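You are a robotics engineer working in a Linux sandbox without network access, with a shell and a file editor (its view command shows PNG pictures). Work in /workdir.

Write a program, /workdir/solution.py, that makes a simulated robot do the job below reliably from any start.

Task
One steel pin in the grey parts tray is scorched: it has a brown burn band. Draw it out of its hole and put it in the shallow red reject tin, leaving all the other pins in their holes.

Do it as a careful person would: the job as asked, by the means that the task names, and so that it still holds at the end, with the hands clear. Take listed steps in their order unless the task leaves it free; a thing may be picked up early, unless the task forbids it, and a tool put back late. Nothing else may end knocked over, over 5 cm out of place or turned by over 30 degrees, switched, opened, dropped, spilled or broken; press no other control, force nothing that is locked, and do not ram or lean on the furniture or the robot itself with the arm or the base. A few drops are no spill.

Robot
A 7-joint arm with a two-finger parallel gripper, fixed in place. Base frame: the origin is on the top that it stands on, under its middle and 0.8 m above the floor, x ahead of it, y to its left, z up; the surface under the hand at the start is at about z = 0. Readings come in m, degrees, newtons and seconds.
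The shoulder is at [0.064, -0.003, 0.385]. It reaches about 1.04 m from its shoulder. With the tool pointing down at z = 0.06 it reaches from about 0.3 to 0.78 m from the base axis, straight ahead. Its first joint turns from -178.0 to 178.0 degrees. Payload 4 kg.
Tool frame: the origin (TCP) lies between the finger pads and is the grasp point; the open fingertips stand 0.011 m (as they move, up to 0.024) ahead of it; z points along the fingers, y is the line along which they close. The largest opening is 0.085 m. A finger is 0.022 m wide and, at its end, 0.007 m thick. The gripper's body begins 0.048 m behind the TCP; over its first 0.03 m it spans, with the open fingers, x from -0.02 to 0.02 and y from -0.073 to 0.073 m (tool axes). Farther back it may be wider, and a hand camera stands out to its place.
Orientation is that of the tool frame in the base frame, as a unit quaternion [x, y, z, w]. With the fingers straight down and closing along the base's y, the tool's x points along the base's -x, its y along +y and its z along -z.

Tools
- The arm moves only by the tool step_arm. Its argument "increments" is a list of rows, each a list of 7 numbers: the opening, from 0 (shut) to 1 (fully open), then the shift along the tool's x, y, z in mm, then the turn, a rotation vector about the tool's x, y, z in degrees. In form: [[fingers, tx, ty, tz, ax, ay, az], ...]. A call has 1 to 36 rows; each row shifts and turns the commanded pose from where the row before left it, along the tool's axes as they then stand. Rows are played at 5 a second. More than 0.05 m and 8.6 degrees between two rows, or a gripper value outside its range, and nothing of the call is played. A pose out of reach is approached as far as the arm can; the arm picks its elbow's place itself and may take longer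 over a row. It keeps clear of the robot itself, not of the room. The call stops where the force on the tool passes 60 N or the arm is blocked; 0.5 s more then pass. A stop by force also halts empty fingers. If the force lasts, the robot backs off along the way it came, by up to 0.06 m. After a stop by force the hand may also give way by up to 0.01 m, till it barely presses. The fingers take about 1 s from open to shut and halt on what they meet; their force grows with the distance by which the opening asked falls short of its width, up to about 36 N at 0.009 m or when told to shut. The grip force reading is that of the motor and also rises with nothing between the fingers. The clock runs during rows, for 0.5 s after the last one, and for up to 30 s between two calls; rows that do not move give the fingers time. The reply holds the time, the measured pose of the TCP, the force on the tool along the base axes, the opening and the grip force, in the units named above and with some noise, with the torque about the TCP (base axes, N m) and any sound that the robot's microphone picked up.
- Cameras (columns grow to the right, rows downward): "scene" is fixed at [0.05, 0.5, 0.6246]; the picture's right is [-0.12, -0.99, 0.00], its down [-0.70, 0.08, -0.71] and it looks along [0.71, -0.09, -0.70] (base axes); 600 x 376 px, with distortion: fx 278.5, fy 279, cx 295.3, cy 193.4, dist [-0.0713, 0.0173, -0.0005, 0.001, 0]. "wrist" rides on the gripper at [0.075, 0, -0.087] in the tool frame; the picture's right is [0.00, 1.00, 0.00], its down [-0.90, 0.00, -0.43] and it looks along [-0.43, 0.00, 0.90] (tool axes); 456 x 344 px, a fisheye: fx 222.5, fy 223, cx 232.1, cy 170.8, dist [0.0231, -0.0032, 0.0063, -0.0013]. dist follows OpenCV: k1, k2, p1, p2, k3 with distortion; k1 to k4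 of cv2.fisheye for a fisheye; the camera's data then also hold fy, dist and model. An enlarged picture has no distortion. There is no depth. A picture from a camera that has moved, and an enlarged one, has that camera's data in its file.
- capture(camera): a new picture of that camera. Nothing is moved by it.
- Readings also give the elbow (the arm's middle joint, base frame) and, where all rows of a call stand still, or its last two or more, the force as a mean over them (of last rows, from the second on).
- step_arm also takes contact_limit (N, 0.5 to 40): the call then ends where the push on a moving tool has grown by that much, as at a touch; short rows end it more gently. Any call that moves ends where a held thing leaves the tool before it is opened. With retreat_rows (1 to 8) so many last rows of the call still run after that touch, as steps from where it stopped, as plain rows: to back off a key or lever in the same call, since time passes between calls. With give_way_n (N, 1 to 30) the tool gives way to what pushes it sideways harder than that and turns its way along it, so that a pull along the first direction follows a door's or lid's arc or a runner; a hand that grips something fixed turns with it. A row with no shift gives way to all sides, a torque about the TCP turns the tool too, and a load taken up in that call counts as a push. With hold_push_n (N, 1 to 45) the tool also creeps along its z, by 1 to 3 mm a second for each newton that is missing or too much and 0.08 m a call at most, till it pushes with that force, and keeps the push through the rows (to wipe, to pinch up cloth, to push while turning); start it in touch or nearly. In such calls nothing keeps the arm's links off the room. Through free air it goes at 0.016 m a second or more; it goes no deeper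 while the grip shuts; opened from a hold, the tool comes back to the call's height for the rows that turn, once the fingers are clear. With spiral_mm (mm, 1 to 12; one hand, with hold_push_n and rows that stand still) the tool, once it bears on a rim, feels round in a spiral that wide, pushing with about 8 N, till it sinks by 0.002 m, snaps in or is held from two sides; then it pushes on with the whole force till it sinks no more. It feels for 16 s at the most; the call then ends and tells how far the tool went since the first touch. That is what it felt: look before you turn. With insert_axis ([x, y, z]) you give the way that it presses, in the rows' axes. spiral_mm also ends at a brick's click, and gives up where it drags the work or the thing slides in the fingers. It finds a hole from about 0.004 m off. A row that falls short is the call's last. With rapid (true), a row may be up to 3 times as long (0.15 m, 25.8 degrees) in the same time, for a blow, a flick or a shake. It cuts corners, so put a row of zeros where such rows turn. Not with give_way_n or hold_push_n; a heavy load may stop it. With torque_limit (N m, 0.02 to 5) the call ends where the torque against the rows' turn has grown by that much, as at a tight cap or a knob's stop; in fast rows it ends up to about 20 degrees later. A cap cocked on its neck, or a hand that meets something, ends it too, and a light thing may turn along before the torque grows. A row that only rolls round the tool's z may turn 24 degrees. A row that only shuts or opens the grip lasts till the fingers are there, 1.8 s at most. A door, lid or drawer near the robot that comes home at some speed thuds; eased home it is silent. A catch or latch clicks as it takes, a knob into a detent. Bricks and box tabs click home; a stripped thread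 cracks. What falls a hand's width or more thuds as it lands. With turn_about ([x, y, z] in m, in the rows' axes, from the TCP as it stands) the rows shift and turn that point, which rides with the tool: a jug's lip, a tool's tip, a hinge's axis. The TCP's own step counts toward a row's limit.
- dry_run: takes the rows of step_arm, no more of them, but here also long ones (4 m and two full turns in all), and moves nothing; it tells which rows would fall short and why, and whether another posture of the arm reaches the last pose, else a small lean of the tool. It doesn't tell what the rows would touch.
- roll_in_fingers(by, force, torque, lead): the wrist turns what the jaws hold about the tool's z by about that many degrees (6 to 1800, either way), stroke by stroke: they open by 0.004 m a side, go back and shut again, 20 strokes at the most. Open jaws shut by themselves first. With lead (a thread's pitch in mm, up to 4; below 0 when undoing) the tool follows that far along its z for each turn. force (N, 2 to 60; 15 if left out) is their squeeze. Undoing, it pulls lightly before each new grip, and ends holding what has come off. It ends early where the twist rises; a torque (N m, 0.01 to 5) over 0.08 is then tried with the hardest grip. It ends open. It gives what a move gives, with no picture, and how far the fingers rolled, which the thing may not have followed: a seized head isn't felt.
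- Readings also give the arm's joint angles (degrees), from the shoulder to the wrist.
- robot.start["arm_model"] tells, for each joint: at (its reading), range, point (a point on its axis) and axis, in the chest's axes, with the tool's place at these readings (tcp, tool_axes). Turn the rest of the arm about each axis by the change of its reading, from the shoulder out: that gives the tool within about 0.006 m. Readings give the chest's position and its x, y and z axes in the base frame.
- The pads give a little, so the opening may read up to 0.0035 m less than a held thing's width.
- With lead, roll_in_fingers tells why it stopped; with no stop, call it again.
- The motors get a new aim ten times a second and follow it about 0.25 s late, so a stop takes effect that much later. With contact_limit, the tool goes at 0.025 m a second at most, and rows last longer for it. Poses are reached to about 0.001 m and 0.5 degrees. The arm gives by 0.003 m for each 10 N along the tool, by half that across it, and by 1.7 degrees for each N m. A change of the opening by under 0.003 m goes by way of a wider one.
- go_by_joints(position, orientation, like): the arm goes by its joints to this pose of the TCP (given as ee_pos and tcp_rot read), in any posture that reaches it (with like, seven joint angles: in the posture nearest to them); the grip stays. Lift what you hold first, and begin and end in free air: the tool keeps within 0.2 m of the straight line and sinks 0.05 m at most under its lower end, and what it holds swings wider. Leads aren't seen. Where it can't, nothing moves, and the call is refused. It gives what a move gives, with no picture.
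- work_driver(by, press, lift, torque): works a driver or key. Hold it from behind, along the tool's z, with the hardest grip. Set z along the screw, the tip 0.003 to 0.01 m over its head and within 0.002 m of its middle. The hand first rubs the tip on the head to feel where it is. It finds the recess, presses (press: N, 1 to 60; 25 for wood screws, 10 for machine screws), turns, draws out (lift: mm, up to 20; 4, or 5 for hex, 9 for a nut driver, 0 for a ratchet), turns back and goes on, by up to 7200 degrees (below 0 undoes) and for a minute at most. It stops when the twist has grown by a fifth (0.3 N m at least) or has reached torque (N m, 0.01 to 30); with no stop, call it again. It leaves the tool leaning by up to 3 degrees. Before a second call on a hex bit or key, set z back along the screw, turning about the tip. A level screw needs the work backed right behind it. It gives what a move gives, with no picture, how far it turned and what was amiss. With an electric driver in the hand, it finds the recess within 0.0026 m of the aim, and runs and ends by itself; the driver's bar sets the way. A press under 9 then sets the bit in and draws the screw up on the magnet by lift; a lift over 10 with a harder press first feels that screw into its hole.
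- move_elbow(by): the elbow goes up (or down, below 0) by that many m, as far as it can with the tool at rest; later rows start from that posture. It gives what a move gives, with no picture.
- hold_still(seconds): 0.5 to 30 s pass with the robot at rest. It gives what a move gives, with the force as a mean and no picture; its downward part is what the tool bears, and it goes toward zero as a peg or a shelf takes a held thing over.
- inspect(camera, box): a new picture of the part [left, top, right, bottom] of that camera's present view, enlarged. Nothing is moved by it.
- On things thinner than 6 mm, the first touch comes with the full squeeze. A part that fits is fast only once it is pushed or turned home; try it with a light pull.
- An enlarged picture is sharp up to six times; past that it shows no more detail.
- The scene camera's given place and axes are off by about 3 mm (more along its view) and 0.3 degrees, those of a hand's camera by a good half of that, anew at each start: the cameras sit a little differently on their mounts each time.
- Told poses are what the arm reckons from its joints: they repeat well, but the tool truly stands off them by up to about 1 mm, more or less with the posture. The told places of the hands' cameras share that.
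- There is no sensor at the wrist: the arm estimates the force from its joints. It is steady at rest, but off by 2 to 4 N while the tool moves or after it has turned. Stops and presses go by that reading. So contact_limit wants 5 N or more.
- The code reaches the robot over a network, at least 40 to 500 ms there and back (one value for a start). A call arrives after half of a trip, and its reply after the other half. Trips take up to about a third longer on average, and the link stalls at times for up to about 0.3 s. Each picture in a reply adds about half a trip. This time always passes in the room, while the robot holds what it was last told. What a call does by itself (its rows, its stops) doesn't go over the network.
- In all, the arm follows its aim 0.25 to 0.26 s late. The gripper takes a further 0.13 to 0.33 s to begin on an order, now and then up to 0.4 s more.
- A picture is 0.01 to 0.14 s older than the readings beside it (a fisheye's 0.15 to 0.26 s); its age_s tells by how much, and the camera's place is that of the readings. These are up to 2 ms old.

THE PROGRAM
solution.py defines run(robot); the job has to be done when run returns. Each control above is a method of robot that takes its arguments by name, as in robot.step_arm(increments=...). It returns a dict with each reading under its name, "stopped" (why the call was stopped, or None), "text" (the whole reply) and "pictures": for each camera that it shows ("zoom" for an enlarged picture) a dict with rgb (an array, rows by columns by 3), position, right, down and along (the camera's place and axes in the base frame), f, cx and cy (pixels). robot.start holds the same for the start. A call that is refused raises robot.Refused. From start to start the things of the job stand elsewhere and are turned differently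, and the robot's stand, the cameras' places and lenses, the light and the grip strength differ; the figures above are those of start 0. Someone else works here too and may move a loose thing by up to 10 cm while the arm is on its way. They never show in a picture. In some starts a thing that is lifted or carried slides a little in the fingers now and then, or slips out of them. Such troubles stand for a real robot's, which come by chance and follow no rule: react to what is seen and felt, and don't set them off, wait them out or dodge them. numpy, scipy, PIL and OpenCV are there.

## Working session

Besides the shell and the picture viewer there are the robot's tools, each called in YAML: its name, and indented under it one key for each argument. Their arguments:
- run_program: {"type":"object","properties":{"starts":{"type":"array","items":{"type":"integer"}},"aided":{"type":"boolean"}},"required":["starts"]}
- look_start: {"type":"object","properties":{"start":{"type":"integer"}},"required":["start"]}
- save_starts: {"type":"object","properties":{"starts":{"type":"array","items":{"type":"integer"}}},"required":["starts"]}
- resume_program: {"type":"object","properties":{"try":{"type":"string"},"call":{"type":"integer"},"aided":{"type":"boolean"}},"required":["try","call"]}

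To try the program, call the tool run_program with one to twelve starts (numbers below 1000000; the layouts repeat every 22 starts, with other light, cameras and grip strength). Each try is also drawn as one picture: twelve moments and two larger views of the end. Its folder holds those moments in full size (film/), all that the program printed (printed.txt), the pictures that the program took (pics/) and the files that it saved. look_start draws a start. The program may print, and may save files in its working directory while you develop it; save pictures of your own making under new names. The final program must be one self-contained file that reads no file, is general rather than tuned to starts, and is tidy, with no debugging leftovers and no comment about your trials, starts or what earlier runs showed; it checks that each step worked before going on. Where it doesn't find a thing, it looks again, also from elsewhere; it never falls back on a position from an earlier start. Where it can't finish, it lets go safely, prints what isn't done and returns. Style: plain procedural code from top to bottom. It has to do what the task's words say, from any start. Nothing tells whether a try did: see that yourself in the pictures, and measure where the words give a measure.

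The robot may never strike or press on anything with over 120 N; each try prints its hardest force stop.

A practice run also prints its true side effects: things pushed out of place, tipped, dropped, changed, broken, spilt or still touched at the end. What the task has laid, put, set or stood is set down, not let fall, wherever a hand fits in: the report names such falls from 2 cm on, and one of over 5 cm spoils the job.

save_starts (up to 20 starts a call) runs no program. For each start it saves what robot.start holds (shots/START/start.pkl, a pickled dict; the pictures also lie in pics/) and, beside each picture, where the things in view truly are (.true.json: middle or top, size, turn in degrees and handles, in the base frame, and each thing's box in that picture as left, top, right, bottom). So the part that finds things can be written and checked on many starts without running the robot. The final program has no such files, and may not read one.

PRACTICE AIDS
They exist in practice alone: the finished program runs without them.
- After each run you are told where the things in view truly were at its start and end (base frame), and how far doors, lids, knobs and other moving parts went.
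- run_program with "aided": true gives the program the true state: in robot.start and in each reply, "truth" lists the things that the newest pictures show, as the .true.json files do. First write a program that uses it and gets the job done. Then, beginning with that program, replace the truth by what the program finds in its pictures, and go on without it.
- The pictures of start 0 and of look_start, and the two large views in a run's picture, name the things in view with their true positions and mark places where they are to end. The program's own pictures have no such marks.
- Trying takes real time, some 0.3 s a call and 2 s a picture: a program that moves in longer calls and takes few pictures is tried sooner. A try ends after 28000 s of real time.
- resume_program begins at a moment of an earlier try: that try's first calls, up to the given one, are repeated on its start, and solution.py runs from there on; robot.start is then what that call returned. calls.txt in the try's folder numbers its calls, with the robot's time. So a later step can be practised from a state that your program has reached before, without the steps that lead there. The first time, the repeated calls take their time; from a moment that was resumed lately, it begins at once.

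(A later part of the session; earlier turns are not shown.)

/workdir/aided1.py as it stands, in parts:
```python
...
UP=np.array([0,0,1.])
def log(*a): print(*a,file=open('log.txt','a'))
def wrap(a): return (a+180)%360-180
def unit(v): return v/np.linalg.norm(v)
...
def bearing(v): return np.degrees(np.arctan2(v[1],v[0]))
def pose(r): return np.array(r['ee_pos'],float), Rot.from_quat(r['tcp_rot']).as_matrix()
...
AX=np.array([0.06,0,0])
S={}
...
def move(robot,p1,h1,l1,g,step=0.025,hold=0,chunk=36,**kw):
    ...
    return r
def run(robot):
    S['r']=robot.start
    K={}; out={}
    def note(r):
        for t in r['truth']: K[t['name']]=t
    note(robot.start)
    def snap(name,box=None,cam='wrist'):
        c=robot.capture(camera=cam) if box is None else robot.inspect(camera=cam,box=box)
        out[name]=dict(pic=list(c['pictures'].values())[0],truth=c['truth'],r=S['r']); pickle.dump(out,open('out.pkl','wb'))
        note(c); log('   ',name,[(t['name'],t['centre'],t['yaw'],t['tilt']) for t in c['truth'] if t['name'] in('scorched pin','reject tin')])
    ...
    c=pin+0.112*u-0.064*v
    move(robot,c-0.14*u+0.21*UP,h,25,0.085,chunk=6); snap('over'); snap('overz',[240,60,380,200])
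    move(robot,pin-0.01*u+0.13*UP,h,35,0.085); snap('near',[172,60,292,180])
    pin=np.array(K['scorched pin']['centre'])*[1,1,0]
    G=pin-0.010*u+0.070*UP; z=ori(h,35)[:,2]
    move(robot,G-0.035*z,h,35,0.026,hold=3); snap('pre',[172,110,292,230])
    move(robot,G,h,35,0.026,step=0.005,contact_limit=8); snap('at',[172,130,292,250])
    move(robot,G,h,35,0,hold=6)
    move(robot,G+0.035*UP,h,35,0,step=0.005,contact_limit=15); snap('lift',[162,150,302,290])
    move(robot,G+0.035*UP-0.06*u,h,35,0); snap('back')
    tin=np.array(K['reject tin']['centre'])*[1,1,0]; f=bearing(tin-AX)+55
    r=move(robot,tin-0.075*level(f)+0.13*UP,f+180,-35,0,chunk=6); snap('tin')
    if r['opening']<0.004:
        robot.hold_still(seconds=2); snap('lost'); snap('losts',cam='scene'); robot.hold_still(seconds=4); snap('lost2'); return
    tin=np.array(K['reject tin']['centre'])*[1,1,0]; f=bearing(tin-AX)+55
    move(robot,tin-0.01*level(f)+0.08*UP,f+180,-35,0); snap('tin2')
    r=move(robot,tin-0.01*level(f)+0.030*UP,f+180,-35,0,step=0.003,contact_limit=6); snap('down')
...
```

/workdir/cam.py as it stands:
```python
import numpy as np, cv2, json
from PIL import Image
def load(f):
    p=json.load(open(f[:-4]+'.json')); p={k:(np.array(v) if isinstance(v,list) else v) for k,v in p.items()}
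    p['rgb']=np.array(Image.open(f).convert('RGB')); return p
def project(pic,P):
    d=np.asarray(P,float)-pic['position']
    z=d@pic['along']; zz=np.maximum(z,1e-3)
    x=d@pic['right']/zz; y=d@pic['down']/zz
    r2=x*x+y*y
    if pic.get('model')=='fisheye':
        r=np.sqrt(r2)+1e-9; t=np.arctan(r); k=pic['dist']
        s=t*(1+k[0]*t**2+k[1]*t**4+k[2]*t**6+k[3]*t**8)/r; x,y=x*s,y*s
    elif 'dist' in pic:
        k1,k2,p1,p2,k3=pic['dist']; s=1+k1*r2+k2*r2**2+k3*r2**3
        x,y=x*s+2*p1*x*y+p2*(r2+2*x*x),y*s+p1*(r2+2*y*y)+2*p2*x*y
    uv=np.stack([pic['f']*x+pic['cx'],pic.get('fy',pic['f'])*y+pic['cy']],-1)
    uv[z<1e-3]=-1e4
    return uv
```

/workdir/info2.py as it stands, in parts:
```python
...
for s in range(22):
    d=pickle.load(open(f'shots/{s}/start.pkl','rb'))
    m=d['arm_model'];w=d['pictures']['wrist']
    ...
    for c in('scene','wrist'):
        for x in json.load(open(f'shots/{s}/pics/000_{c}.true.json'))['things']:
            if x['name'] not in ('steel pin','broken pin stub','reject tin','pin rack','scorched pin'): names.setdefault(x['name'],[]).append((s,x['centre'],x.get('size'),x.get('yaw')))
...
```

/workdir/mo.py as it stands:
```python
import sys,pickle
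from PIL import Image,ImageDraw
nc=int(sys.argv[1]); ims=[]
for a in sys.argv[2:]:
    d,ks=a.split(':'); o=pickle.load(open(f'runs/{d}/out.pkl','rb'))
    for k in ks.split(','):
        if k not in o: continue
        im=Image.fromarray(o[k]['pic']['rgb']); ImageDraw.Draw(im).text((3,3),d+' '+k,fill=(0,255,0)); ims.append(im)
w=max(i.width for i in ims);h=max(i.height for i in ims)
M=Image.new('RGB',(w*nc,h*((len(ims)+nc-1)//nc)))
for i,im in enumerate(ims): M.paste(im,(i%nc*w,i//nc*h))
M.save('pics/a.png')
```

```bash
cd /workdir; python - <<'E'
s=open('aided1.py').read()
i=s.index("    move(robot,G+0.035*UP,h,35,0,step=0.005")
c=open('cam.py').read(); c=c[c.index('def project'):]
s=s[:i]+'''    move(robot,G+0.027*UP,h,35,0,step=0.005,contact_limit=15); snap('lift',[182,150,282,250])
    rng=np.random.default_rng(int(abs(robot.start['ee_pos'][0])*1e4))
    tin=np.array(K['reject tin']['centre'])*[1,1,0]
    def zoom(name,P,half):
        p=out[last[0]]['pic']; uv=project(p,np.array([P]))[0]; w=half*p['f']/np.linalg.norm(P-p['position'])
        box=[int(max(0,uv[0]-w)),int(max(0,uv[1]-w)),int(min(456,uv[0]+w)),int(min(344,uv[1]+w))]
        try: snap(name,box)
        except robot.Refused as e: log('refused',e)
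    lean=35; hh=h; last=[None]
    move(robot,G+0.027*UP-0.015*u,h,35,0)
    for k in range(4):
        p0=pose(S['r'])[0]
        if k==0: q=p0-u*rng.uniform(0.0,0.1)
        else:
            while True:
                q=pin-u*rng.uniform(0.11,0.35)+v*rng.uniform(-0.12,0.1)+p0[2]*UP
                if np.linalg.norm((q-tin)[:2])>0.07 and np.linalg.norm((q-AX)[:2])<0.71: break
        if k==3: q=pin-0.03*u-v*rng.uniform(0.09,0.15)+p0[2]*UP
        d=unit(q-p0+1e-6)
        move(robot,q,hh,lean,0)
        move(robot,q+d*0.04,hh,lean,0.03,step=0.01); robot.hold_still(seconds=2)
        p0=pose(S['r'])[0]; log('dropped at',p0)
        move(robot,p0+0.05*UP,hh,lean,0.085)
        move(robot,p0*[1,1,0]+0.2*UP,h,15,0.085); snap(f'far{k}'); last[0]=f'far{k}'
        P=np.array(K['scorched pin']['centre']); zoom(f'farz{k}',P,0.06)
        move(robot,P+0.01*u+0.1*UP-0.04*v,h,15,0.085); snap(f'mid{k}'); last[0]=f'mid{k}'
        P=np.array(K['scorched pin']['centre']); zoom(f'midz{k}',P,0.05)
        T=K['scorched pin']
        if T['tilt']<20: hh,lean=h,35; Q=P-0.01*u+0.0145*UP
        else:
            hh=T['yaw']+90; hh=hh if abs(wrap(hh+180-bearing(P-AX)-50))<90 else hh+180; lean=0; Q=P+0.0195*UP
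        move(robot,Q+0.06*UP,hh,lean,0.03); snap(f'pre{k}',[172,90,292,210])
        r=move(robot,Q,hh,lean,0.03,step=0.004,contact_limit=6); Q=pose(r)[0]
        move(robot,Q,hh,lean,0,hold=5)
        r=move(robot,Q*[1,1,0]+0.1*UP,hh,lean,0); snap(f'held{k}',[182,150,282,250])
        if r['opening']<0.004: return
'''
s=s.replace("def run(robot):",c+"\ndef run(robot):")
open('solution.py','w').write(s); open('aided_drop.py','w').write(s)
E
```

```text
(no output)
```

run_program:
  starts: [1,2,4,9,10,12,17,18]
  aided: true

```text
start 1: the program ran to its end; ended at 47 s after 34 calls; force stops 0; side effects: none; picture: runs/008_start1/film.png
truly, at the start (base frame, m): scorched pin middle [0.614, -0.551, 0.056], turned -33.0 degrees; reject tin middle [0.607, -0.304, 0.018], turned -67.0 degrees; pin rack middle [0.315, -0.28, 0.013], turned -90.0 degrees
truly, at the end (base frame, m): scorched pin middle [0.646, -0.456, 0.006], turned -98.0 degrees; reject tin middle [0.607, -0.304, 0.018], turned -67.0 degrees; steel pin middle [0.646, -0.551, 0.056], turned -41.0 degrees; steel pin middle [0.678, -0.55, 0.056], turned -53.0 degrees; steel pin middle [0.646, -0.571, 0.056], turned -6.0 degrees; steel pin middle [0.614, -0.571, 0.056], turned 4.0 degrees; steel pin middle [0.678, -0.57, 0.056], turned -16.0 degrees; broken pin stub middle [0.612, -0.343, 0.01], turned -76.0 degrees; steel pin middle [0.646, -0.591, 0.056], turned 31.0 degrees; steel pin middle [0.615, -0.592, 0.056], turned 41.0 degrees; steel pin middle [0.678, -0.59, 0.056], turned 21.0 degrees; broken pin stub middle [0.619, -0.315, 0.01], turned -61.0 degrees; steel pin middle [0.647, -0.611, 0.056], turned 68.0 degrees; steel pin middle [0.615, -0.612, 0.056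], turned 78.0 degrees; steel pin middle [0.679, -0.611, 0.056], turned 58.0 degrees; broken pin stub middle [0.593, -0.29, 0.01], turned -87.0 degrees

start 2: the program ran to its end; ended at 35 s after 31 calls; force stops 0; side effects: none; picture: runs/008_start2/film.png
truly, at the start (base frame, m): scorched pin middle [0.501, 0.614, 0.056], turned 57.0 degrees; reject tin middle [0.314, 0.515, 0.018], turned 98.0 degrees; pin rack middle [0.23, 0.315, 0.013], turned 0.0 degrees; broken pin stub middle [0.309, 0.475, 0.01], turned 112.0 degrees; broken pin stub middle [0.305, 0.528, 0.01], turned 104.0 degrees; broken pin stub middle [0.324, 0.498, 0.01], turned 78.0 degrees; broken pin stub middle [0.32, 0.554, 0.01], turned 89.0 degrees
truly, at the end (base frame, m): scorched pin middle [0.379, 0.582, 0.006], turned -177.0 degrees; reject tin middle [0.32, 0.518, 0.018], turned 94.0 degrees; broken pin stub middle [0.328, 0.557, 0.01], turned 85.0 degrees; broken pin stub middle [0.312, 0.532, 0.01], turned 100.0 degrees; broken pin stub middle [0.329, 0.501, 0.01], turned 74.0 degrees; broken pin stub middle [0.312, 0.479, 0.01], turned 108.0 degrees; steel pin middle [0.5, 0.646, 0.056], turned 47.0 degrees; steel pin middle [0.521, 0.614, 0.056], turned 94.0 degrees; steel pin middle [0.5, 0.678, 0.056], turned 37.0 degrees; steel pin middle [0.521, 0.646, 0.056], turned 84.0 degrees; steel pin middle [0.541, 0.615, 0.056], turned 131.0 degrees; steel pin middle [0.52, 0.678, 0.056], turned 74.0 degrees; steel pin middle [0.541, 0.647, 0.056], turned 121.0 degrees; steel pin middle [0.562, 0.615, 0.056], turned 168.0 degrees; steel pin middle [0.54, 0.678, 0.056], turned 111.0 degrees; steel pin middle [0.561, 0.647, 0.056], turned 158.0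 degrees

start 4: the program ran to its end; ended at 47 s after 32 calls; force stops 0; side effects: none; picture: runs/008_start4/film.png
truly, at the start (base frame, m): scorched pin middle [0.451, 0.614, 0.056], turned 57.0 degrees; reject tin middle [0.185, 0.595, 0.018], turned -17.0 degrees; broken pin stub middle [0.165, 0.593, 0.01], turned -37.0 degrees; broken pin stub middle [0.151, 0.616, 0.01], turned -3.0 degrees; pin rack middle [0.18, 0.315, 0.013], turned 0.0 degrees; broken pin stub middle [0.201, 0.597, 0.01], turned -11.0 degrees; broken pin stub middle [0.218, 0.573, 0.01], turned -26.0 degrees
truly, at the end (base frame, m): scorched pin middle [0.368, 0.614, 0.024], turned 21.0 degrees; reject tin middle [0.185, 0.595, 0.018], turned -17.0 degrees; steel pin middle [0.45, 0.646, 0.056], turned 47.0 degrees; steel pin middle [0.45, 0.678, 0.056], turned 37.0 degrees; steel pin middle [0.471, 0.614, 0.056], turned 94.0 degrees; steel pin middle [0.471, 0.646, 0.056], turned 84.0 degrees; steel pin middle [0.47, 0.678, 0.056], turned 74.0 degrees; steel pin middle [0.491, 0.615, 0.056], turned 131.0 degrees; steel pin middle [0.491, 0.647, 0.056], turned 121.0 degrees; steel pin middle [0.49, 0.678, 0.056], turned 111.0 degrees; steel pin middle [0.512, 0.615, 0.056], turned 168.0 degrees; steel pin middle [0.511, 0.647, 0.056], turned 158.0 degrees; steel pin middle [0.511, 0.679, 0.056], turned 148.0 degrees; steel pin middle [0.532, 0.615, 0.056], turned -155.0 degrees; steel pin middle [0.531, 0.647, 0.056], turned -165.0 degrees; broken pin stub middle [0.218, 0.573, 0.01], turned -26.0 degrees

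start 9: the program ran to its end; ended at 66 s after 47 calls; force stops 0; side effects: none; picture: runs/008_start9/film.png
truly, at the start (base frame, m): scorched pin middle [0.451, 0.614, 0.056], turned 57.0 degrees; reject tin middle [0.146, 0.662, 0.018], turned 72.0 degrees; broken pin stub middle [0.124, 0.629, 0.01], turned 86.0 degrees; pin rack middle [0.18, 0.315, 0.013], turned 0.0 degrees; broken pin stub middle [0.148, 0.642, 0.01], turned 52.0 degrees; broken pin stub middle [0.144, 0.678, 0.01], turned 78.0 degrees; broken pin stub middle [0.168, 0.694, 0.01], turned 63.0 degrees
truly, at the end (base frame, m): scorched pin middle [0.151, 0.421, 0.006], turned 148.0 degrees; reject tin middle [0.146, 0.662, 0.018], turned 72.0 degrees; pin rack middle [0.18, 0.315, 0.013], turned 0.0 degrees; broken pin stub middle [0.124, 0.629, 0.01], turned 86.0 degrees; broken pin stub middle [0.148, 0.642, 0.01], turned 52.0 degrees; broken pin stub middle [0.144, 0.678, 0.01], turned 78.0 degrees; broken pin stub middle [0.168, 0.694, 0.01], turned 63.0 degrees; steel pin middle [0.45, 0.646, 0.056], turned 47.0 degrees; steel pin middle [0.471, 0.614, 0.056], turned 94.0 degrees; steel pin middle [0.471, 0.646, 0.056], turned 84.0 degrees; steel pin middle [0.45, 0.678, 0.056], turned 37.0 degrees; steel pin middle [0.491, 0.615, 0.056], turned 131.0 degrees; steel pin middle [0.491, 0.647, 0.056], turned 121.0 degrees; steel pin middle [0.47, 0.678, 0.056], turned 74.0 degrees; steel pin middle [0.512, 0.615, 0.056], turned 168.0 degrees; steel pin middle [0.49, 0.678, 0.056], turned 111.0 degrees

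start 10: the program ran to its end; ended at 68 s after 47 calls; force stops 0; side effects: none; picture: runs/008_start10/film.png
truly, at the start (base frame, m): scorched pin middle [0.501, 0.614, 0.056], turned 57.0 degrees; reject tin middle [0.206, 0.655, 0.018], turned -152.0 degrees; broken pin stub middle [0.168, 0.647, 0.01], turned -161.0 degrees; pin rack middle [0.23, 0.315, 0.013], turned 0.0 degrees; broken pin stub middle [0.196, 0.642, 0.01], turned -146.0 degrees; broken pin stub middle [0.219, 0.67, 0.01], turned -172.0 degrees; broken pin stub middle [0.245, 0.664, 0.01], turned -138.0 degrees
truly, at the end (base frame, m): scorched pin middle [0.281, 0.601, 0.033], turned 64.0 degrees; reject tin middle [0.206, 0.655, 0.018], turned -152.0 degrees; broken pin stub middle [0.245, 0.664, 0.01], turned -138.0 degrees; broken pin stub middle [0.219, 0.67, 0.01], turned -172.0 degrees; broken pin stub middle [0.196, 0.642, 0.01], turned -146.0 degrees; broken pin stub middle [0.168, 0.647, 0.01], turned -161.0 degrees; steel pin middle [0.5, 0.645, 0.056], turned 49.0 degrees; steel pin middle [0.5, 0.678, 0.056], turned 37.0 degrees; steel pin middle [0.521, 0.614, 0.056], turned 94.0 degrees; steel pin middle [0.521, 0.646, 0.056], turned 84.0 degrees; steel pin middle [0.52, 0.678, 0.056], turned 74.0 degrees; steel pin middle [0.541, 0.615, 0.056], turned 131.0 degrees; steel pin middle [0.541, 0.647, 0.056], turned 121.0 degrees; steel pin middle [0.54, 0.678, 0.056], turned 111.0 degrees; steel pin middle [0.562, 0.615, 0.056], turned 168.0 degrees; steel pin middle [0.561, 0.647, 0.056], turned 158.0 degrees

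start 12: the program ran to its end; ended at 36 s after 34 calls; force stops 0; side effects: none; picture: runs/008_start12/film.png
truly, at the start (base frame, m): scorched pin middle [0.614, -0.551, 0.056], turned -33.0 degrees; reject tin middle [0.592, -0.323, 0.018], turned 29.0 degrees; pin rack middle [0.315, -0.28, 0.013], turned -90.0 degrees; broken pin stub middle [0.553, -0.333, 0.01], turned 43.0 degrees; broken pin stub middle [0.58, -0.338, 0.01], turned 9.0 degrees; broken pin stub middle [0.601, -0.31, 0.01], turned 35.0 degrees; broken pin stub middle [0.63, -0.314, 0.01], turned 20.0 degrees; steel pin middle [0.614, -0.571, 0.056], turned 4.0 degrees; steel pin middle [0.646, -0.55, 0.056], turned -43.0 degrees; steel pin middle [0.615, -0.591, 0.056], turned 41.0 degrees; steel pin middle [0.646, -0.571, 0.056], turned -6.0 degrees; steel pin middle [0.615, -0.612, 0.056], turned 78.0 degrees; steel pin middle [0.678, -0.55, 0.056], turned -53.0 degrees; steel pin middle [0.647, -0.591, 0.056], turned 31.0 degrees
truly, at the end (base frame, m): scorched pin middle [0.649, -0.483, 0.006], turned -102.0 degrees; reject tin middle [0.592, -0.323, 0.018], turned 29.0 degrees; steel pin middle [0.646, -0.55, 0.056], turned -40.0 degrees; steel pin middle [0.678, -0.55, 0.056], turned -53.0 degrees; steel pin middle [0.646, -0.571, 0.056], turned -6.0 degrees; steel pin middle [0.614, -0.571, 0.056], turned 4.0 degrees; steel pin middle [0.678, -0.57, 0.056], turned -16.0 degrees; steel pin middle [0.647, -0.591, 0.056], turned 31.0 degrees; steel pin middle [0.615, -0.591, 0.056], turned 41.0 degrees; steel pin middle [0.678, -0.59, 0.056], turned 21.0 degrees; steel pin middle [0.647, -0.611, 0.056], turned 68.0 degrees; steel pin middle [0.615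, -0.612, 0.056], turned 78.0 degrees; steel pin middle [0.679, -0.611, 0.056], turned 58.0 degrees; steel pin middle [0.647, -0.631, 0.056], turned 105.0 degrees; steel pin middle [0.615, -0.632, 0.056], turned 115.0 degrees; steel pin middle [0.679, -0.631, 0.056], turned 95.0 degrees

start 17: the program ran to its end; ended at 79 s after 47 calls; force stops 0; side effects: none; picture: runs/008_start17/film.png
truly, at the start (base frame, m): scorched pin middle [0.501, 0.614, 0.056], turned 57.0 degrees; reject tin middle [0.148, 0.605, 0.018], turned -69.0 degrees; broken pin stub middle [0.151, 0.566, 0.01], turned -78.0 degrees; broken pin stub middle [0.159, 0.594, 0.01], turned -63.0 degrees; broken pin stub middle [0.134, 0.619, 0.01], turned -89.0 degrees; broken pin stub middle [0.144, 0.645, 0.01], turned -55.0 degrees; pin rack middle [0.23, 0.315, 0.013], turned 0.0 degrees
truly, at the end (base frame, m): scorched pin middle [0.338, 0.443, 0.006], turned 148.0 degrees; reject tin middle [0.148, 0.605, 0.018], turned -69.0 degrees; broken pin stub middle [0.151, 0.566, 0.01], turned -78.0 degrees; broken pin stub middle [0.159, 0.594, 0.01], turned -63.0 degrees; broken pin stub middle [0.134, 0.619, 0.01], turned -89.0 degrees; broken pin stub middle [0.144, 0.645, 0.01], turned -55.0 degrees; pin rack middle [0.23, 0.315, 0.013], turned 0.0 degrees; steel pin middle [0.5, 0.646, 0.056], turned 47.0 degrees; steel pin middle [0.521, 0.614, 0.056], turned 94.0 degrees; steel pin middle [0.5, 0.678, 0.056], turned 37.0 degrees; steel pin middle [0.521, 0.646, 0.056], turned 84.0 degrees; steel pin middle [0.541, 0.615, 0.056], turned 131.0 degrees; steel pin middle [0.52, 0.678, 0.056], turned 74.0 degrees; steel pin middle [0.541, 0.647, 0.056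], turned 121.0 degrees; steel pin middle [0.562, 0.615, 0.056], turned 168.0 degrees; steel pin middle [0.54, 0.678, 0.056], turned 111.0 degrees

start 18: the program ran to its end; ended at 114 s after 79 calls; force stops 0; side effects: pin is still touched; picture: runs/008_start18/film.png
truly, at the start (base frame, m): scorched pin middle [0.501, 0.614, 0.056], turned 57.0 degrees; reject tin middle [0.325, 0.617, 0.018], turned -90.0 degrees; pin rack middle [0.23, 0.315, 0.013], turned 0.0 degrees; broken pin stub middle [0.314, 0.579, 0.01], turned -99.0 degrees; broken pin stub middle [0.332, 0.603, 0.01], turned -84.0 degrees; broken pin stub middle [0.317, 0.635, 0.01], turned -110.0 degrees; broken pin stub middle [0.335, 0.656, 0.01], turned -76.0 degrees
truly, at the end (base frame, m): scorched pin middle [0.492, 0.478, 0.081], turned -51.0 degrees; reject tin middle [0.325, 0.617, 0.018], turned -90.0 degrees; steel pin middle [0.521, 0.614, 0.056], turned 94.0 degrees; steel pin middle [0.541, 0.615, 0.056], turned 131.0 degrees; parts tray middle [0.619, 0.553, 0.02], turned 1.0 degrees; steel pin middle [0.562, 0.615, 0.056], turned 168.0 degrees; steel pin middle [0.582, 0.615, 0.056], turned -155.0 degrees; steel pin middle [0.5, 0.646, 0.056], turned 49.0 degrees; steel pin middle [0.521, 0.646, 0.056], turned 84.0 degrees; steel pin middle [0.541, 0.647, 0.056], turned 121.0 degrees; steel pin middle [0.602, 0.616, 0.056], turned -118.0 degrees; steel pin middle [0.561, 0.647, 0.056], turned 158.0 degrees; steel pin middle [0.623, 0.616, 0.056], turned -81.0 degrees; steel pin middle [0.581, 0.647, 0.056], turned -165.0 degrees; steel pin middle [0.5, 0.678, 0.056], turned 37.0 degrees; steel pin middle [0.52, 0.678, 0.056], turned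 74.0 degrees
```

```bash
cd /workdir; for s in 1 2 4 9 10 12 17 18; do echo -n "== $s"; grep " lift \| far. \| mid. \| pre[0-9] \| held. \|dropped" runs/008_start$s/log.txt | sed "s/\[('scorched pin',//; s/), .*//; s/  */ /g; s/0\././g; s/, /,/g" | tr -d '\n'; echo; done;  python mo.py 4 008_start1:far0,midz0 008_start2:midz0 008_start4:midz0 008_start12:midz0 008_start9:midz1 008_start17:farz1 008_start18:lift
```

```text
== 1 lift [.614,-.55,.082],-33.0,0dropped at [ .6122 -.416 .0971] far0 [.646,-.456,.006],-98.0,90 mid0 [.646,-.456,.006],-98.0,90 pre0 [.646,-.456,.006],-98.0,90 held0 [.646,-.456,.006],-98.0,90
== 2 lift [.5,.616,.083],57.0,1dropped at [.3532 .6106 .097 ] far0 [.36,.581,.006],3.0,90 mid0 [.36,.581,.006],3.0,90 pre0 [.36,.581,.006],3.0,90 held0 [.379,.582,.006],-177.0,90
== 4 lift [.45,.614,.084],57.0,0dropped at [.2936 .6109 .0954] far0 [.369,.616,.026],68.0,47 mid0 [.369,.616,.026],68.0,47 pre0 [.369,.616,.026],68.0,47 held0 [.368,.614,.024],21.0,52
== 9 lift [.45,.613,.082],57.0,1dropped at [.3767 .6121 .0979] far0 [.423,.613,.073],57.0,0 mid0 [.423,.613,.073],57.0,0 pre0 [.423,.613,.073],57.0,0 held0 [.423,.612,.084],57.0,0dropped at [.1678 .4971 .0991] far1 [.2,.469,.006],-9.0,90 mid1 [.2,.469,.006],-9.0,90 pre1 [.2,.469,.006],-9.0,90 held1 [.151,.421,.006],148.0,90
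== 10 lift [.502,.615,.085],57.0,0dropped at [.4336 .6124 .0968] far0 [.472,.615,.073],56.0,0 mid0 [.472,.615,.073],56.0,0 pre0 [.472,.615,.073],56.0,0 held0 [.473,.615,.084],57.0,1dropped at [.2475 .6007 .1001] far1 [.285,.604,.033],59.0,0 mid1 [.285,.604,.033],59.0,0 pre1 [.285,.604,.033],59.0,0 held1 [.281,.601,.033],64.0,0
== 12 lift [.614,-.552,.084],-33.0,1dropped at [ .6121 -.4264 .0972] far0 [.649,-.483,.006],-102.0,90 mid0 [.649,-.483,.006],-102.0,90 pre0 [.649,-.483,.006],-102.0,90 held0 [.649,-.483,.006],-102.0,90
== 17 lift [.502,.615,.083],57.0,0dropped at [.426 .6123 .0964] far0 [.467,.614,.073],57.0,0 mid0 [.467,.614,.073],57.0,0 pre0 [.467,.614,.073],57.0,0 held0 [.466,.615,.084],57.0,0dropped at [.2215 .4904 .0986] far1 [.296,.522,.006],119.0,90 mid1 [.296,.522,.006],119.0,90 pre1 [.296,.522,.006],119.0,90 held1 [.338,.443,.006],148.0,90
== 18 lift [.501,.615,.084],57.0,0dropped at [.347 .6116 .096 ] far0 [.412,.638,.006],128.0,90 mid0 [.412,.638,.006],128.0,90 pre0 [.412,.638,.006],128.0,90 held0 [.411,.638,.08],128.0,90dropped at [.1249 .6054 .0989] far1 [.136,.608,.006],127.0,90 mid1 [.136,.608,.006],127.0,90 pre1 [.136,.608,.006],127.0,90 held1 [.136,.608,.082],-155.0,90dropped at [.2459 .5769 .1001] far2 [.187,.559,.006],128.0,90 mid2 [.187,.559,.006],128.0,90 pre2 [.187,.559,.006],128.0,90 held2 [.187,.558,.08],127.0,90dropped at [.5115 .473 .1003] far3 [.492,.477,.046],-52.0,90 mid3 [.492,.477,.046],-52.0,90 pre3 [.492,.477,.046],-52.0,90 held3 [.492,.478,.081],-51.0,90
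```

View /workdir/pics/a.png

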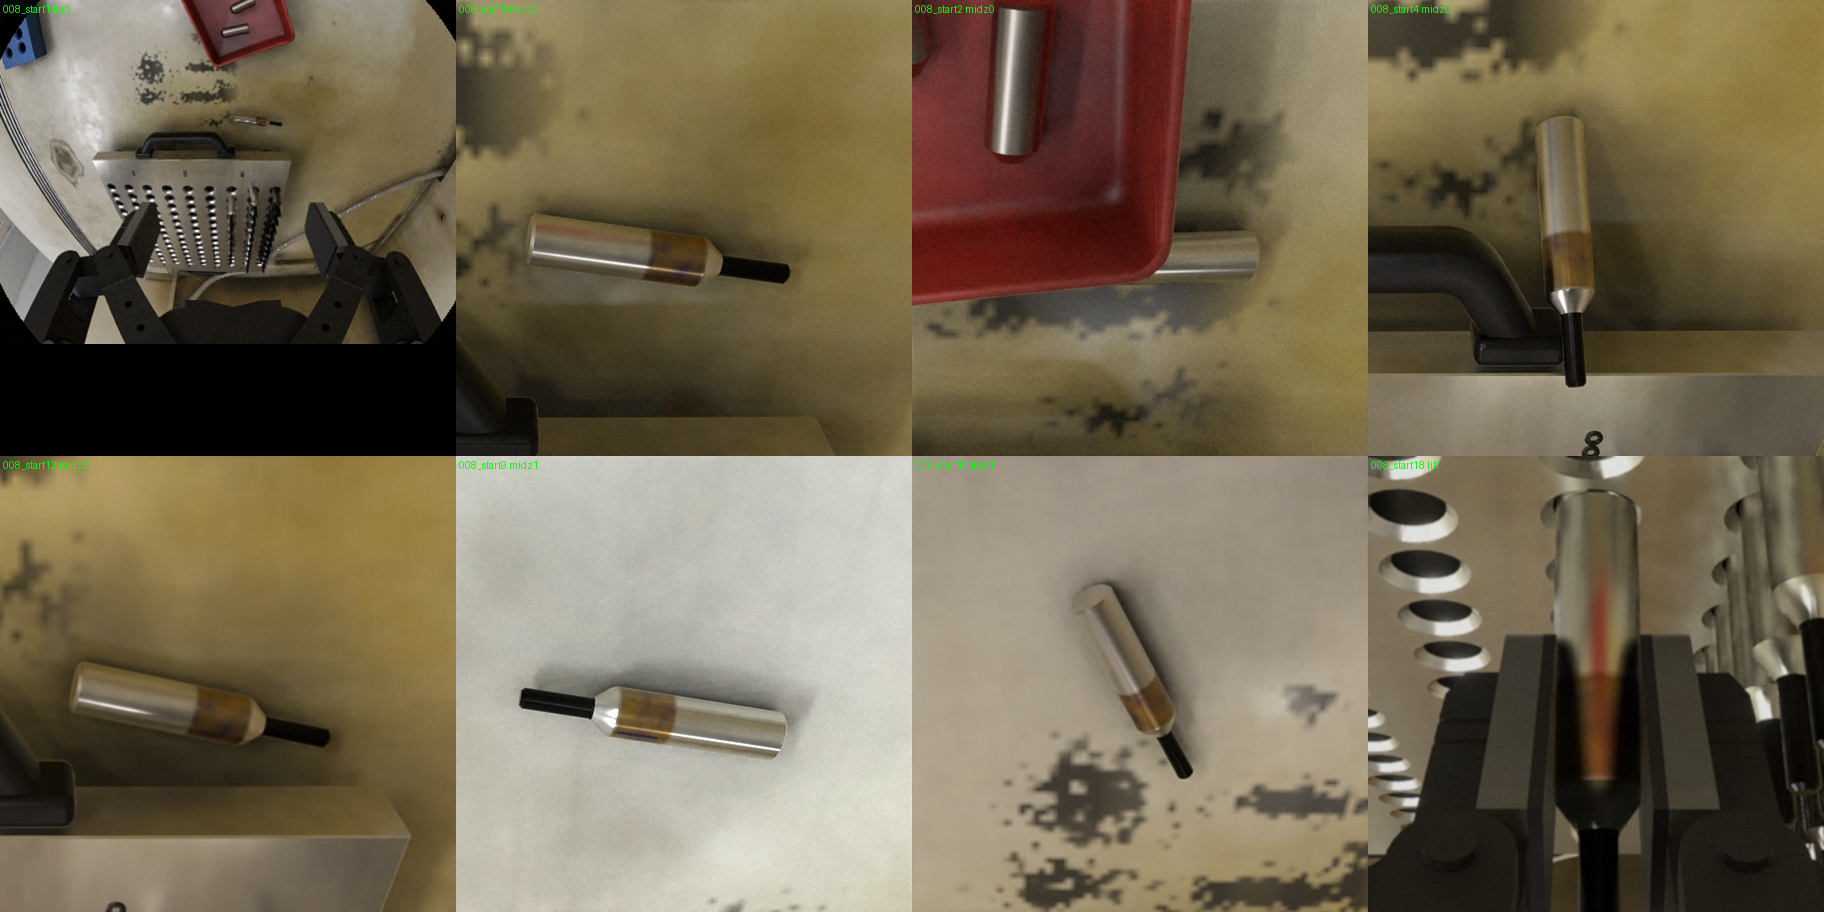

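```bash
cd /workdir; mkdir -p src; cat > src/a_geom.py <<'E'
"""Draw the scorched pin out of the parts tray and lay it in the red reject tin.

Lengths are in metres and angles in degrees, in the base frame unless a name or comment says otherwise.
"""
import cv2
import numpy as np
from scipy import ndimage
from scipy.spatial.transform import Rotation

UP = np.array([0.0, 0.0, 1.0])
FLAT = np.array([1.0, 1.0, 0.0])

# The tray, along and across its rows of holes.
TRAY_TOP = 0.040
TRAY_HALF = np.array([0.175, 0.142])
HANDLE_HALF = np.array([0.213, 0.062])
HOLE_PITCH = np.array([0.0203, 0.032])
HOLE_COUNT = (12, 9)

# The tin, along and across its long side.
TIN_RIM, TIN_FLOOR = 0.035, 0.003
TIN_HALF = np.array([0.065, 0.045])
TIN_FLOOR_HALF = np.array([0.061, 0.041])

# A pin, along its axis from the middle of the burn band: steel shank, cone, thin black tip.
PIN_FOOT, PIN_SHOULDER, PIN_NECK, PIN_END = -0.0355, 0.0065, 0.0115, 0.0295
SHANK_RADIUS, TIP_RADIUS = 0.006, 0.0025
SEATED_BAND = TRAY_TOP + 0.0185


# ---------------------------------------------------------------- geometry

def wrap(angle):
    return (angle + 180) % 360 - 180


def unit(v):
    return v / (np.linalg.norm(v, axis=-1, keepdims=True) + 1e-12)


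def level(heading):
    """The horizontal unit vector of a heading."""
    return np.array([np.cos(np.radians(heading)), np.sin(np.radians(heading)), 0.0])


def bearing(v):
    return np.degrees(np.arctan2(v[1], v[0]))


def plan_axes(heading):
    """Two rows: the directions along and across a heading."""
    return np.array([level(heading), level(heading + 90)])


def in_plan(thing, points):
    """Places along and across a thing, from its centre."""
    return (points - thing["centre"]) @ plan_axes(thing["heading"]).T


def grid(*ticks):
    return np.stack(np.meshgrid(*ticks, indexing="ij"), -1)


def hole_places():
    """The tray's holes, along and across it."""
    return grid(*[np.arange(n) - (n - 1) / 2 for n in HOLE_COUNT]).reshape(-1, 2) * HOLE_PITCH


# ---------------------------------------------------------------- cameras

def project(pic, points):
    """Pixel columns and rows of points; far outside the picture for points that it can't show."""
    d = points - pic["position"]
    depth = np.maximum(d @ pic["along"], 1e-4)
    x, y = d @ pic["right"] / depth, d @ pic["down"] / depth
    r = np.hypot(x, y) + 1e-9
    if pic.get("model") == "fisheye":
        t = np.arctan(r)
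        scale = t * np.polyval([*pic["dist"][::-1], 1], t * t) / r
        x, y = x * scale, y * scale
    elif "dist" in pic:
        k1, k2, p1, p2, k3 = pic["dist"]
        scale = np.polyval([k3, k2, k1, 1], r * r)
        x, y = (x * scale + 2 * p1 * x * y + p2 * (r * r + 2 * x * x),
                y * scale + 2 * p2 * x * y + p1 * (r * r + 2 * y * y))
    pixels = np.stack([pic["f"] * x + pic["cx"], pic.get("fy", pic["f"]) * y + pic["cy"]], -1)
    return np.where(r[..., None] < 2.0, pixels, -1e4)


def sample(pic, image, points, outside=0.0):
    """The values of a one-channel image where the points show in it."""
    pixels = project(pic, points)
    return ndimage.map_coordinates(image, [pixels[..., 1], pixels[..., 0]], order=1, cval=outside)


def brightness(pic):
    return pic["rgb"].astype(np.float32).mean(-1) + 4


def redness(pic):
    """1 on the tin's red paint, else 0."""
    r, g, b = cv2.split(cv2.GaussianBlur(pic["rgb"].astype(np.float32), (0, 0), 0.7))
    return ((r > 1.6 * g + 4) & (r > 1.5 * b + 4) & (g - b < 0.3 * (r - g))).astype(np.float32)


def floor_grid(centre, half, step, height, heading=0.0):
    """A square of points on a level plane."""
    ticks = np.arange(-half, half + step / 2, step)
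    return centre * FLAT + grid(ticks, ticks) @ plan_axes(heading) + height * UP


E
cat > src/b_see.py <<'E'
# ---------------------------------------------------------------- seeing the tray and the tin

def hole_pattern(heading, step):
    """The tray from above: a dot for each hole on a plain plate."""
    size = int(0.19 / step)
    pattern = np.zeros((2 * size + 1, 2 * size + 1), np.uint8)
    for x, y, _ in hole_places() @ plan_axes(heading) / step + size:
        cv2.circle(pattern, (round(y * 16), round(x * 16)), round(16 * 0.005 / step), 255, -1, cv2.LINE_AA, 4)
    pattern = pattern.astype(np.float32)
    pattern -= cv2.GaussianBlur(pattern, (0, 0), 0.008 / step)
    plan = np.abs(floor_grid(0 * UP, size * step, step, 0) @ plan_axes(heading).T)
    margin = (plan < TRAY_HALF - 0.015).all(-1) & (plan[..., 0] > HOLE_PITCH[0] * HOLE_COUNT[0] / 2)
    return pattern / np.abs(pattern).sum(), (margin / margin.sum()).astype(np.float32)


def match_holes(pic, centre, half, step, headings):
    """The best fit of the hole pattern in a square of the picture."""
    points = floor_grid(centre, half, step, TRAY_TOP)
    shade = sample(pic, np.log(brightness(pic)), points, outside=4.5)
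    spots = np.tanh((cv2.GaussianBlur(shade, (0, 0), 0.008 / step) - shade) / 0.2)
    best = {"score": -1.0}
    for heading in headings:
        pattern, margin = hole_pattern(heading, step)
        fit = cv2.filter2D(spots, -1, pattern) - 0.15 * cv2.filter2D(np.abs(spots), -1, margin)
        at = np.unravel_index(fit.argmax(), fit.shape)
        if fit[at] > best["score"]:
            best = {"score": float(fit[at]), "centre": points[at] * FLAT, "heading": float(heading)}
    return best


def see_tray(pic):
    """The tray's centre and the heading of its rows, away from the robot, with a score."""
    tray = match_holes(pic, 0 * UP, 1.1, 0.004, np.arange(0, 180, 3))
    tray = match_holes(pic, tray["centre"], 0.28, 0.002, tray["heading"] + np.arange(-2, 2.1, 0.5))
    if level(tray["heading"]) @ tray["centre"] < 0:
        tray["heading"] -= 180
    return tray


def see_tin(pic, centre, half, step):
    """The red patch that is most like the tin's outline, with its misfit; None if there is none."""
    points = floor_grid(centre, half, step, TIN_RIM)
    red = sample(pic, redness(pic), points) > 0.5
    red = ndimage.binary_opening(red)
    patches, count = ndimage.label(ndimage.binary_dilation(red, iterations=round(0.012 / step)))
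    shrink = 1 - TIN_RIM / pic["position"][2]
    best = None
    for label in range(1, count + 1):
        patch = points[red & (patches == label)]
        if len(patch) * step ** 2 < 0.002:
            continue
        turn = cv2.minAreaRect(np.float32(patch[:, :2] * 1000))[2]
        for heading in (turn, turn + 90):
            axes = plan_axes(heading)
            plan = (patch - pic["position"]) @ axes.T
            sign = np.sign(plan.mean(0))
            near, far = (plan * sign).min(0), (plan * sign).max(0)
            # The edges far from the camera are the rim; the near ones may be the foot of the wall.
            middle = far + step / 2 - TIN_HALF
            gap = near - step / 2 - np.minimum(middle - TIN_HALF, (middle - TIN_FLOOR_HALF) * shrink)
            misfit = float(np.abs(gap).max())
            if best is None or misfit < best["misfit"]:
                best = {"centre": pic["position"] * FLAT + ((middle + gap / 2) * sign) @ axes,
                        "heading": heading, "misfit": misfit}
    return best


E
cat > tt.py <<'E'
import pickle,json,glob,time,sys
exec(open('src/a_geom.py').read()+open('src/b_see.py').read())
def true_tray(s):
    T={t['name']:t for c in('scene','wrist') for t in json.load(open(f'shots/{s}/pics/000_{c}.true.json'))['things']}
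    pin=np.array(T['scorched pin']['centre'] if 'scorched pin' in T else [.501,.614,0])*FLAT
    h=1 if pin[1]>0 else -89
    return pin+0.1117*level(h)-0.064*level(h+90),h,T['reject tin']
def rep(p,s,tray=True):
    c,h,tin=true_tray(s); o=''
    if tray:
        t=see_tray(p); e=(t['centre']-c)@plan_axes(h).T*1000
        o=f"tray {t['score']:.2f} {e[0]:5.0f} {e[1]:5.0f} {wrap(t['heading']-h):5.1f}"
    n=see_tin(p,0*UP,1.0,0.002)
    if n: e=(n['centre']-tin['centre'])*1000; o+=f" tin {n['misfit']*1000:3.0f} {e[0]:4.0f} {e[1]:4.0f} {wrap(2*(n['heading']-tin['yaw']))/2:3.0f}"
    else: o+=' tin none             '
    return o
if __name__=='__main__':
  t0=time.time()
  for s in range(22):
    d=pickle.load(open(f'shots/{s}/start.pkl','rb')); l=[rep(d['pictures'][c],s) for c in('scene','wrist')]
    f=glob.glob(f'runs/00[568]_start{s}/out.pkl')
    if f:
        o=pickle.load(open(f[-1],'rb')); l.append(rep(o['over']['pic'],s)[:28])
        for k in('tin','tin2'):
            if k in o: l.append(rep(o[k]['pic'],s,False))
    print(f'{s:2d}',' |'.join(l).replace('tray ','').replace('tin ','T'))
  print(time.time()-t0)
E
python tt.py
```

```text
 0 0.41    -2     2   0.0 T  3    1    4   1 |0.24   -10  -100   0.0 T  2   -1   -2  -0
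 1 0.13   -82  -101   0.5 T  2   -4   -0   0 |0.27    17   -70   0.0 T  3   -5   -1   0 |0.44    -4    -4  -0.5 
 2 0.18   -76     1   0.5 T  2    7    2  -0 |0.24    -2    -6  -1.0 T  0   -1   -1  -0 |0.48     0    -4  -0.5 
 3 0.37    17    68   0.0 T  2    4   -0   0 |0.39    -6    -2  -0.5 T  1   -3    0   2 |0.46    -4     0   0.0  | T  1    2    0  -1 | T  2    1   -0   0
 4 0.69    -2     0   0.0 T  2    0    1   0 |0.12  -114    -2   0.0 T  2   -6   -2   0 |0.41    -4    -2  -0.5 
 5 0.51    -2     0   0.0 T  5    1   -2   1 |0.17     0   -10  -1.0 T 58  -25   37 -25 |0.38     0    -4  -1.0  | T  2    2   -1  -0 | T 20   10   -5   0
 6 0.52     0     4   0.5 T  1    0    2   1 |0.32    -4   -36  -0.5 T  1   -1   -2   0 |0.45    -2    -4  -0.5  | T  1   -0   -1   1 | T  1   -0   -1   0
 7 0.63     4    -2   0.5 T  1    4   -1  -0 |0.35    -2    -2  -0.5 T  2    1   -3   1 |0.50    -4     0   0.0  | T  1   -1   -1   1 | T  0   -1   -1   0
 8 0.47     2    -2  -0.5 T  1    5    0  -0 |0.31    -5   -74  -0.5 T 38   38  -34 -89
 9 0.65     2    -4   0.5 T  1    7   -3  -0 |0.20  -104    -6   0.5 T  1   -0   -6  -0 |0.54    -2    -4   0.0 
10 0.54     4    -4  -0.5 T  3   -0    0  -1 |0.10  -110    -4   0.5 T  2   -1   -3   0 |0.44    -2    -2  -0.5 
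11 0.23    28    12   0.5 T  2   11   12  -1 |0.36    -4    -4   0.0 T  3   -0   -5  -1
12 0.11  -145    31   1.0 T  2   -0    1   0 |0.37    -2    -2   0.5 T  2   -3   -2   0 |0.33    -6    -4   0.0 
13 0.27   -84    -2   0.0 T  1   -1   -1  -0 |0.26    -8    -8  -1.0 T  2   -2   -3  -0 |0.43    -4    -4  -0.5  | T  1   -2   -1   0
14 0.60    16     4   0.0 T  2   -0    5   1 |0.40     2   -34  -0.5 T 55   49    7  70 |0.46     2    -2  -0.5  | T  2    3   -2   1 | T  2    2   -1  -0
15 0.25   -76    -5   0.0 T  2   -3   -8   0 |0.50     0    -6  -0.5 T  3   -5   -2  -0 |0.50    -6    -2  -0.5  | T  3    2    4   0 | T 31   16   13  -0
16 0.40    -1   -66   0.0 T  2    0   -1   0 |0.26    -6    -8  -0.5 T  3    1  -12   1 |0.39     0    -6  -0.5  | T  4   -2   -4   0 | T  4   -2   -2   0
17 0.47    -4    -6   0.0 T  2   -3   -4  -0 |0.17  -106    -2  -0.5 T  1   -2    0  -0 |0.47    -4    -2  -0.5 
18 0.54     0    -2   0.0 T  2   -1   -2   0 |0.23    -4    -4  -0.5 T  1   -3   -3   0 |0.40    -4    -4  -0.5 
19 0.48    -6     2  -0.5 T  4    6    4   1 |0.06  -419   153  49.0 T  2    2   -5  -0 |0.48     0     0  -0.5  | T  4    2    1   0 | T  5    1   -0   1
20 0.51     3   -68  -0.5 T  2    2   -2  -1 |0.28    -2    -4   0.0 T 20  -18   27 -63 |0.46    -2    -2  -0.5  | T  3   -1   -1  -1 | T  1    0   -1  -0
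21 0.24    -8     8  -0.5 T  6   -4    9  -2 |0.06  -220     2  96.5 T  3   -4   -2  -0 |0.38    -6    -4  -0.5  | T  2   -0    1  -1 | T 19   -9    8  -2
109.47375130653381
```

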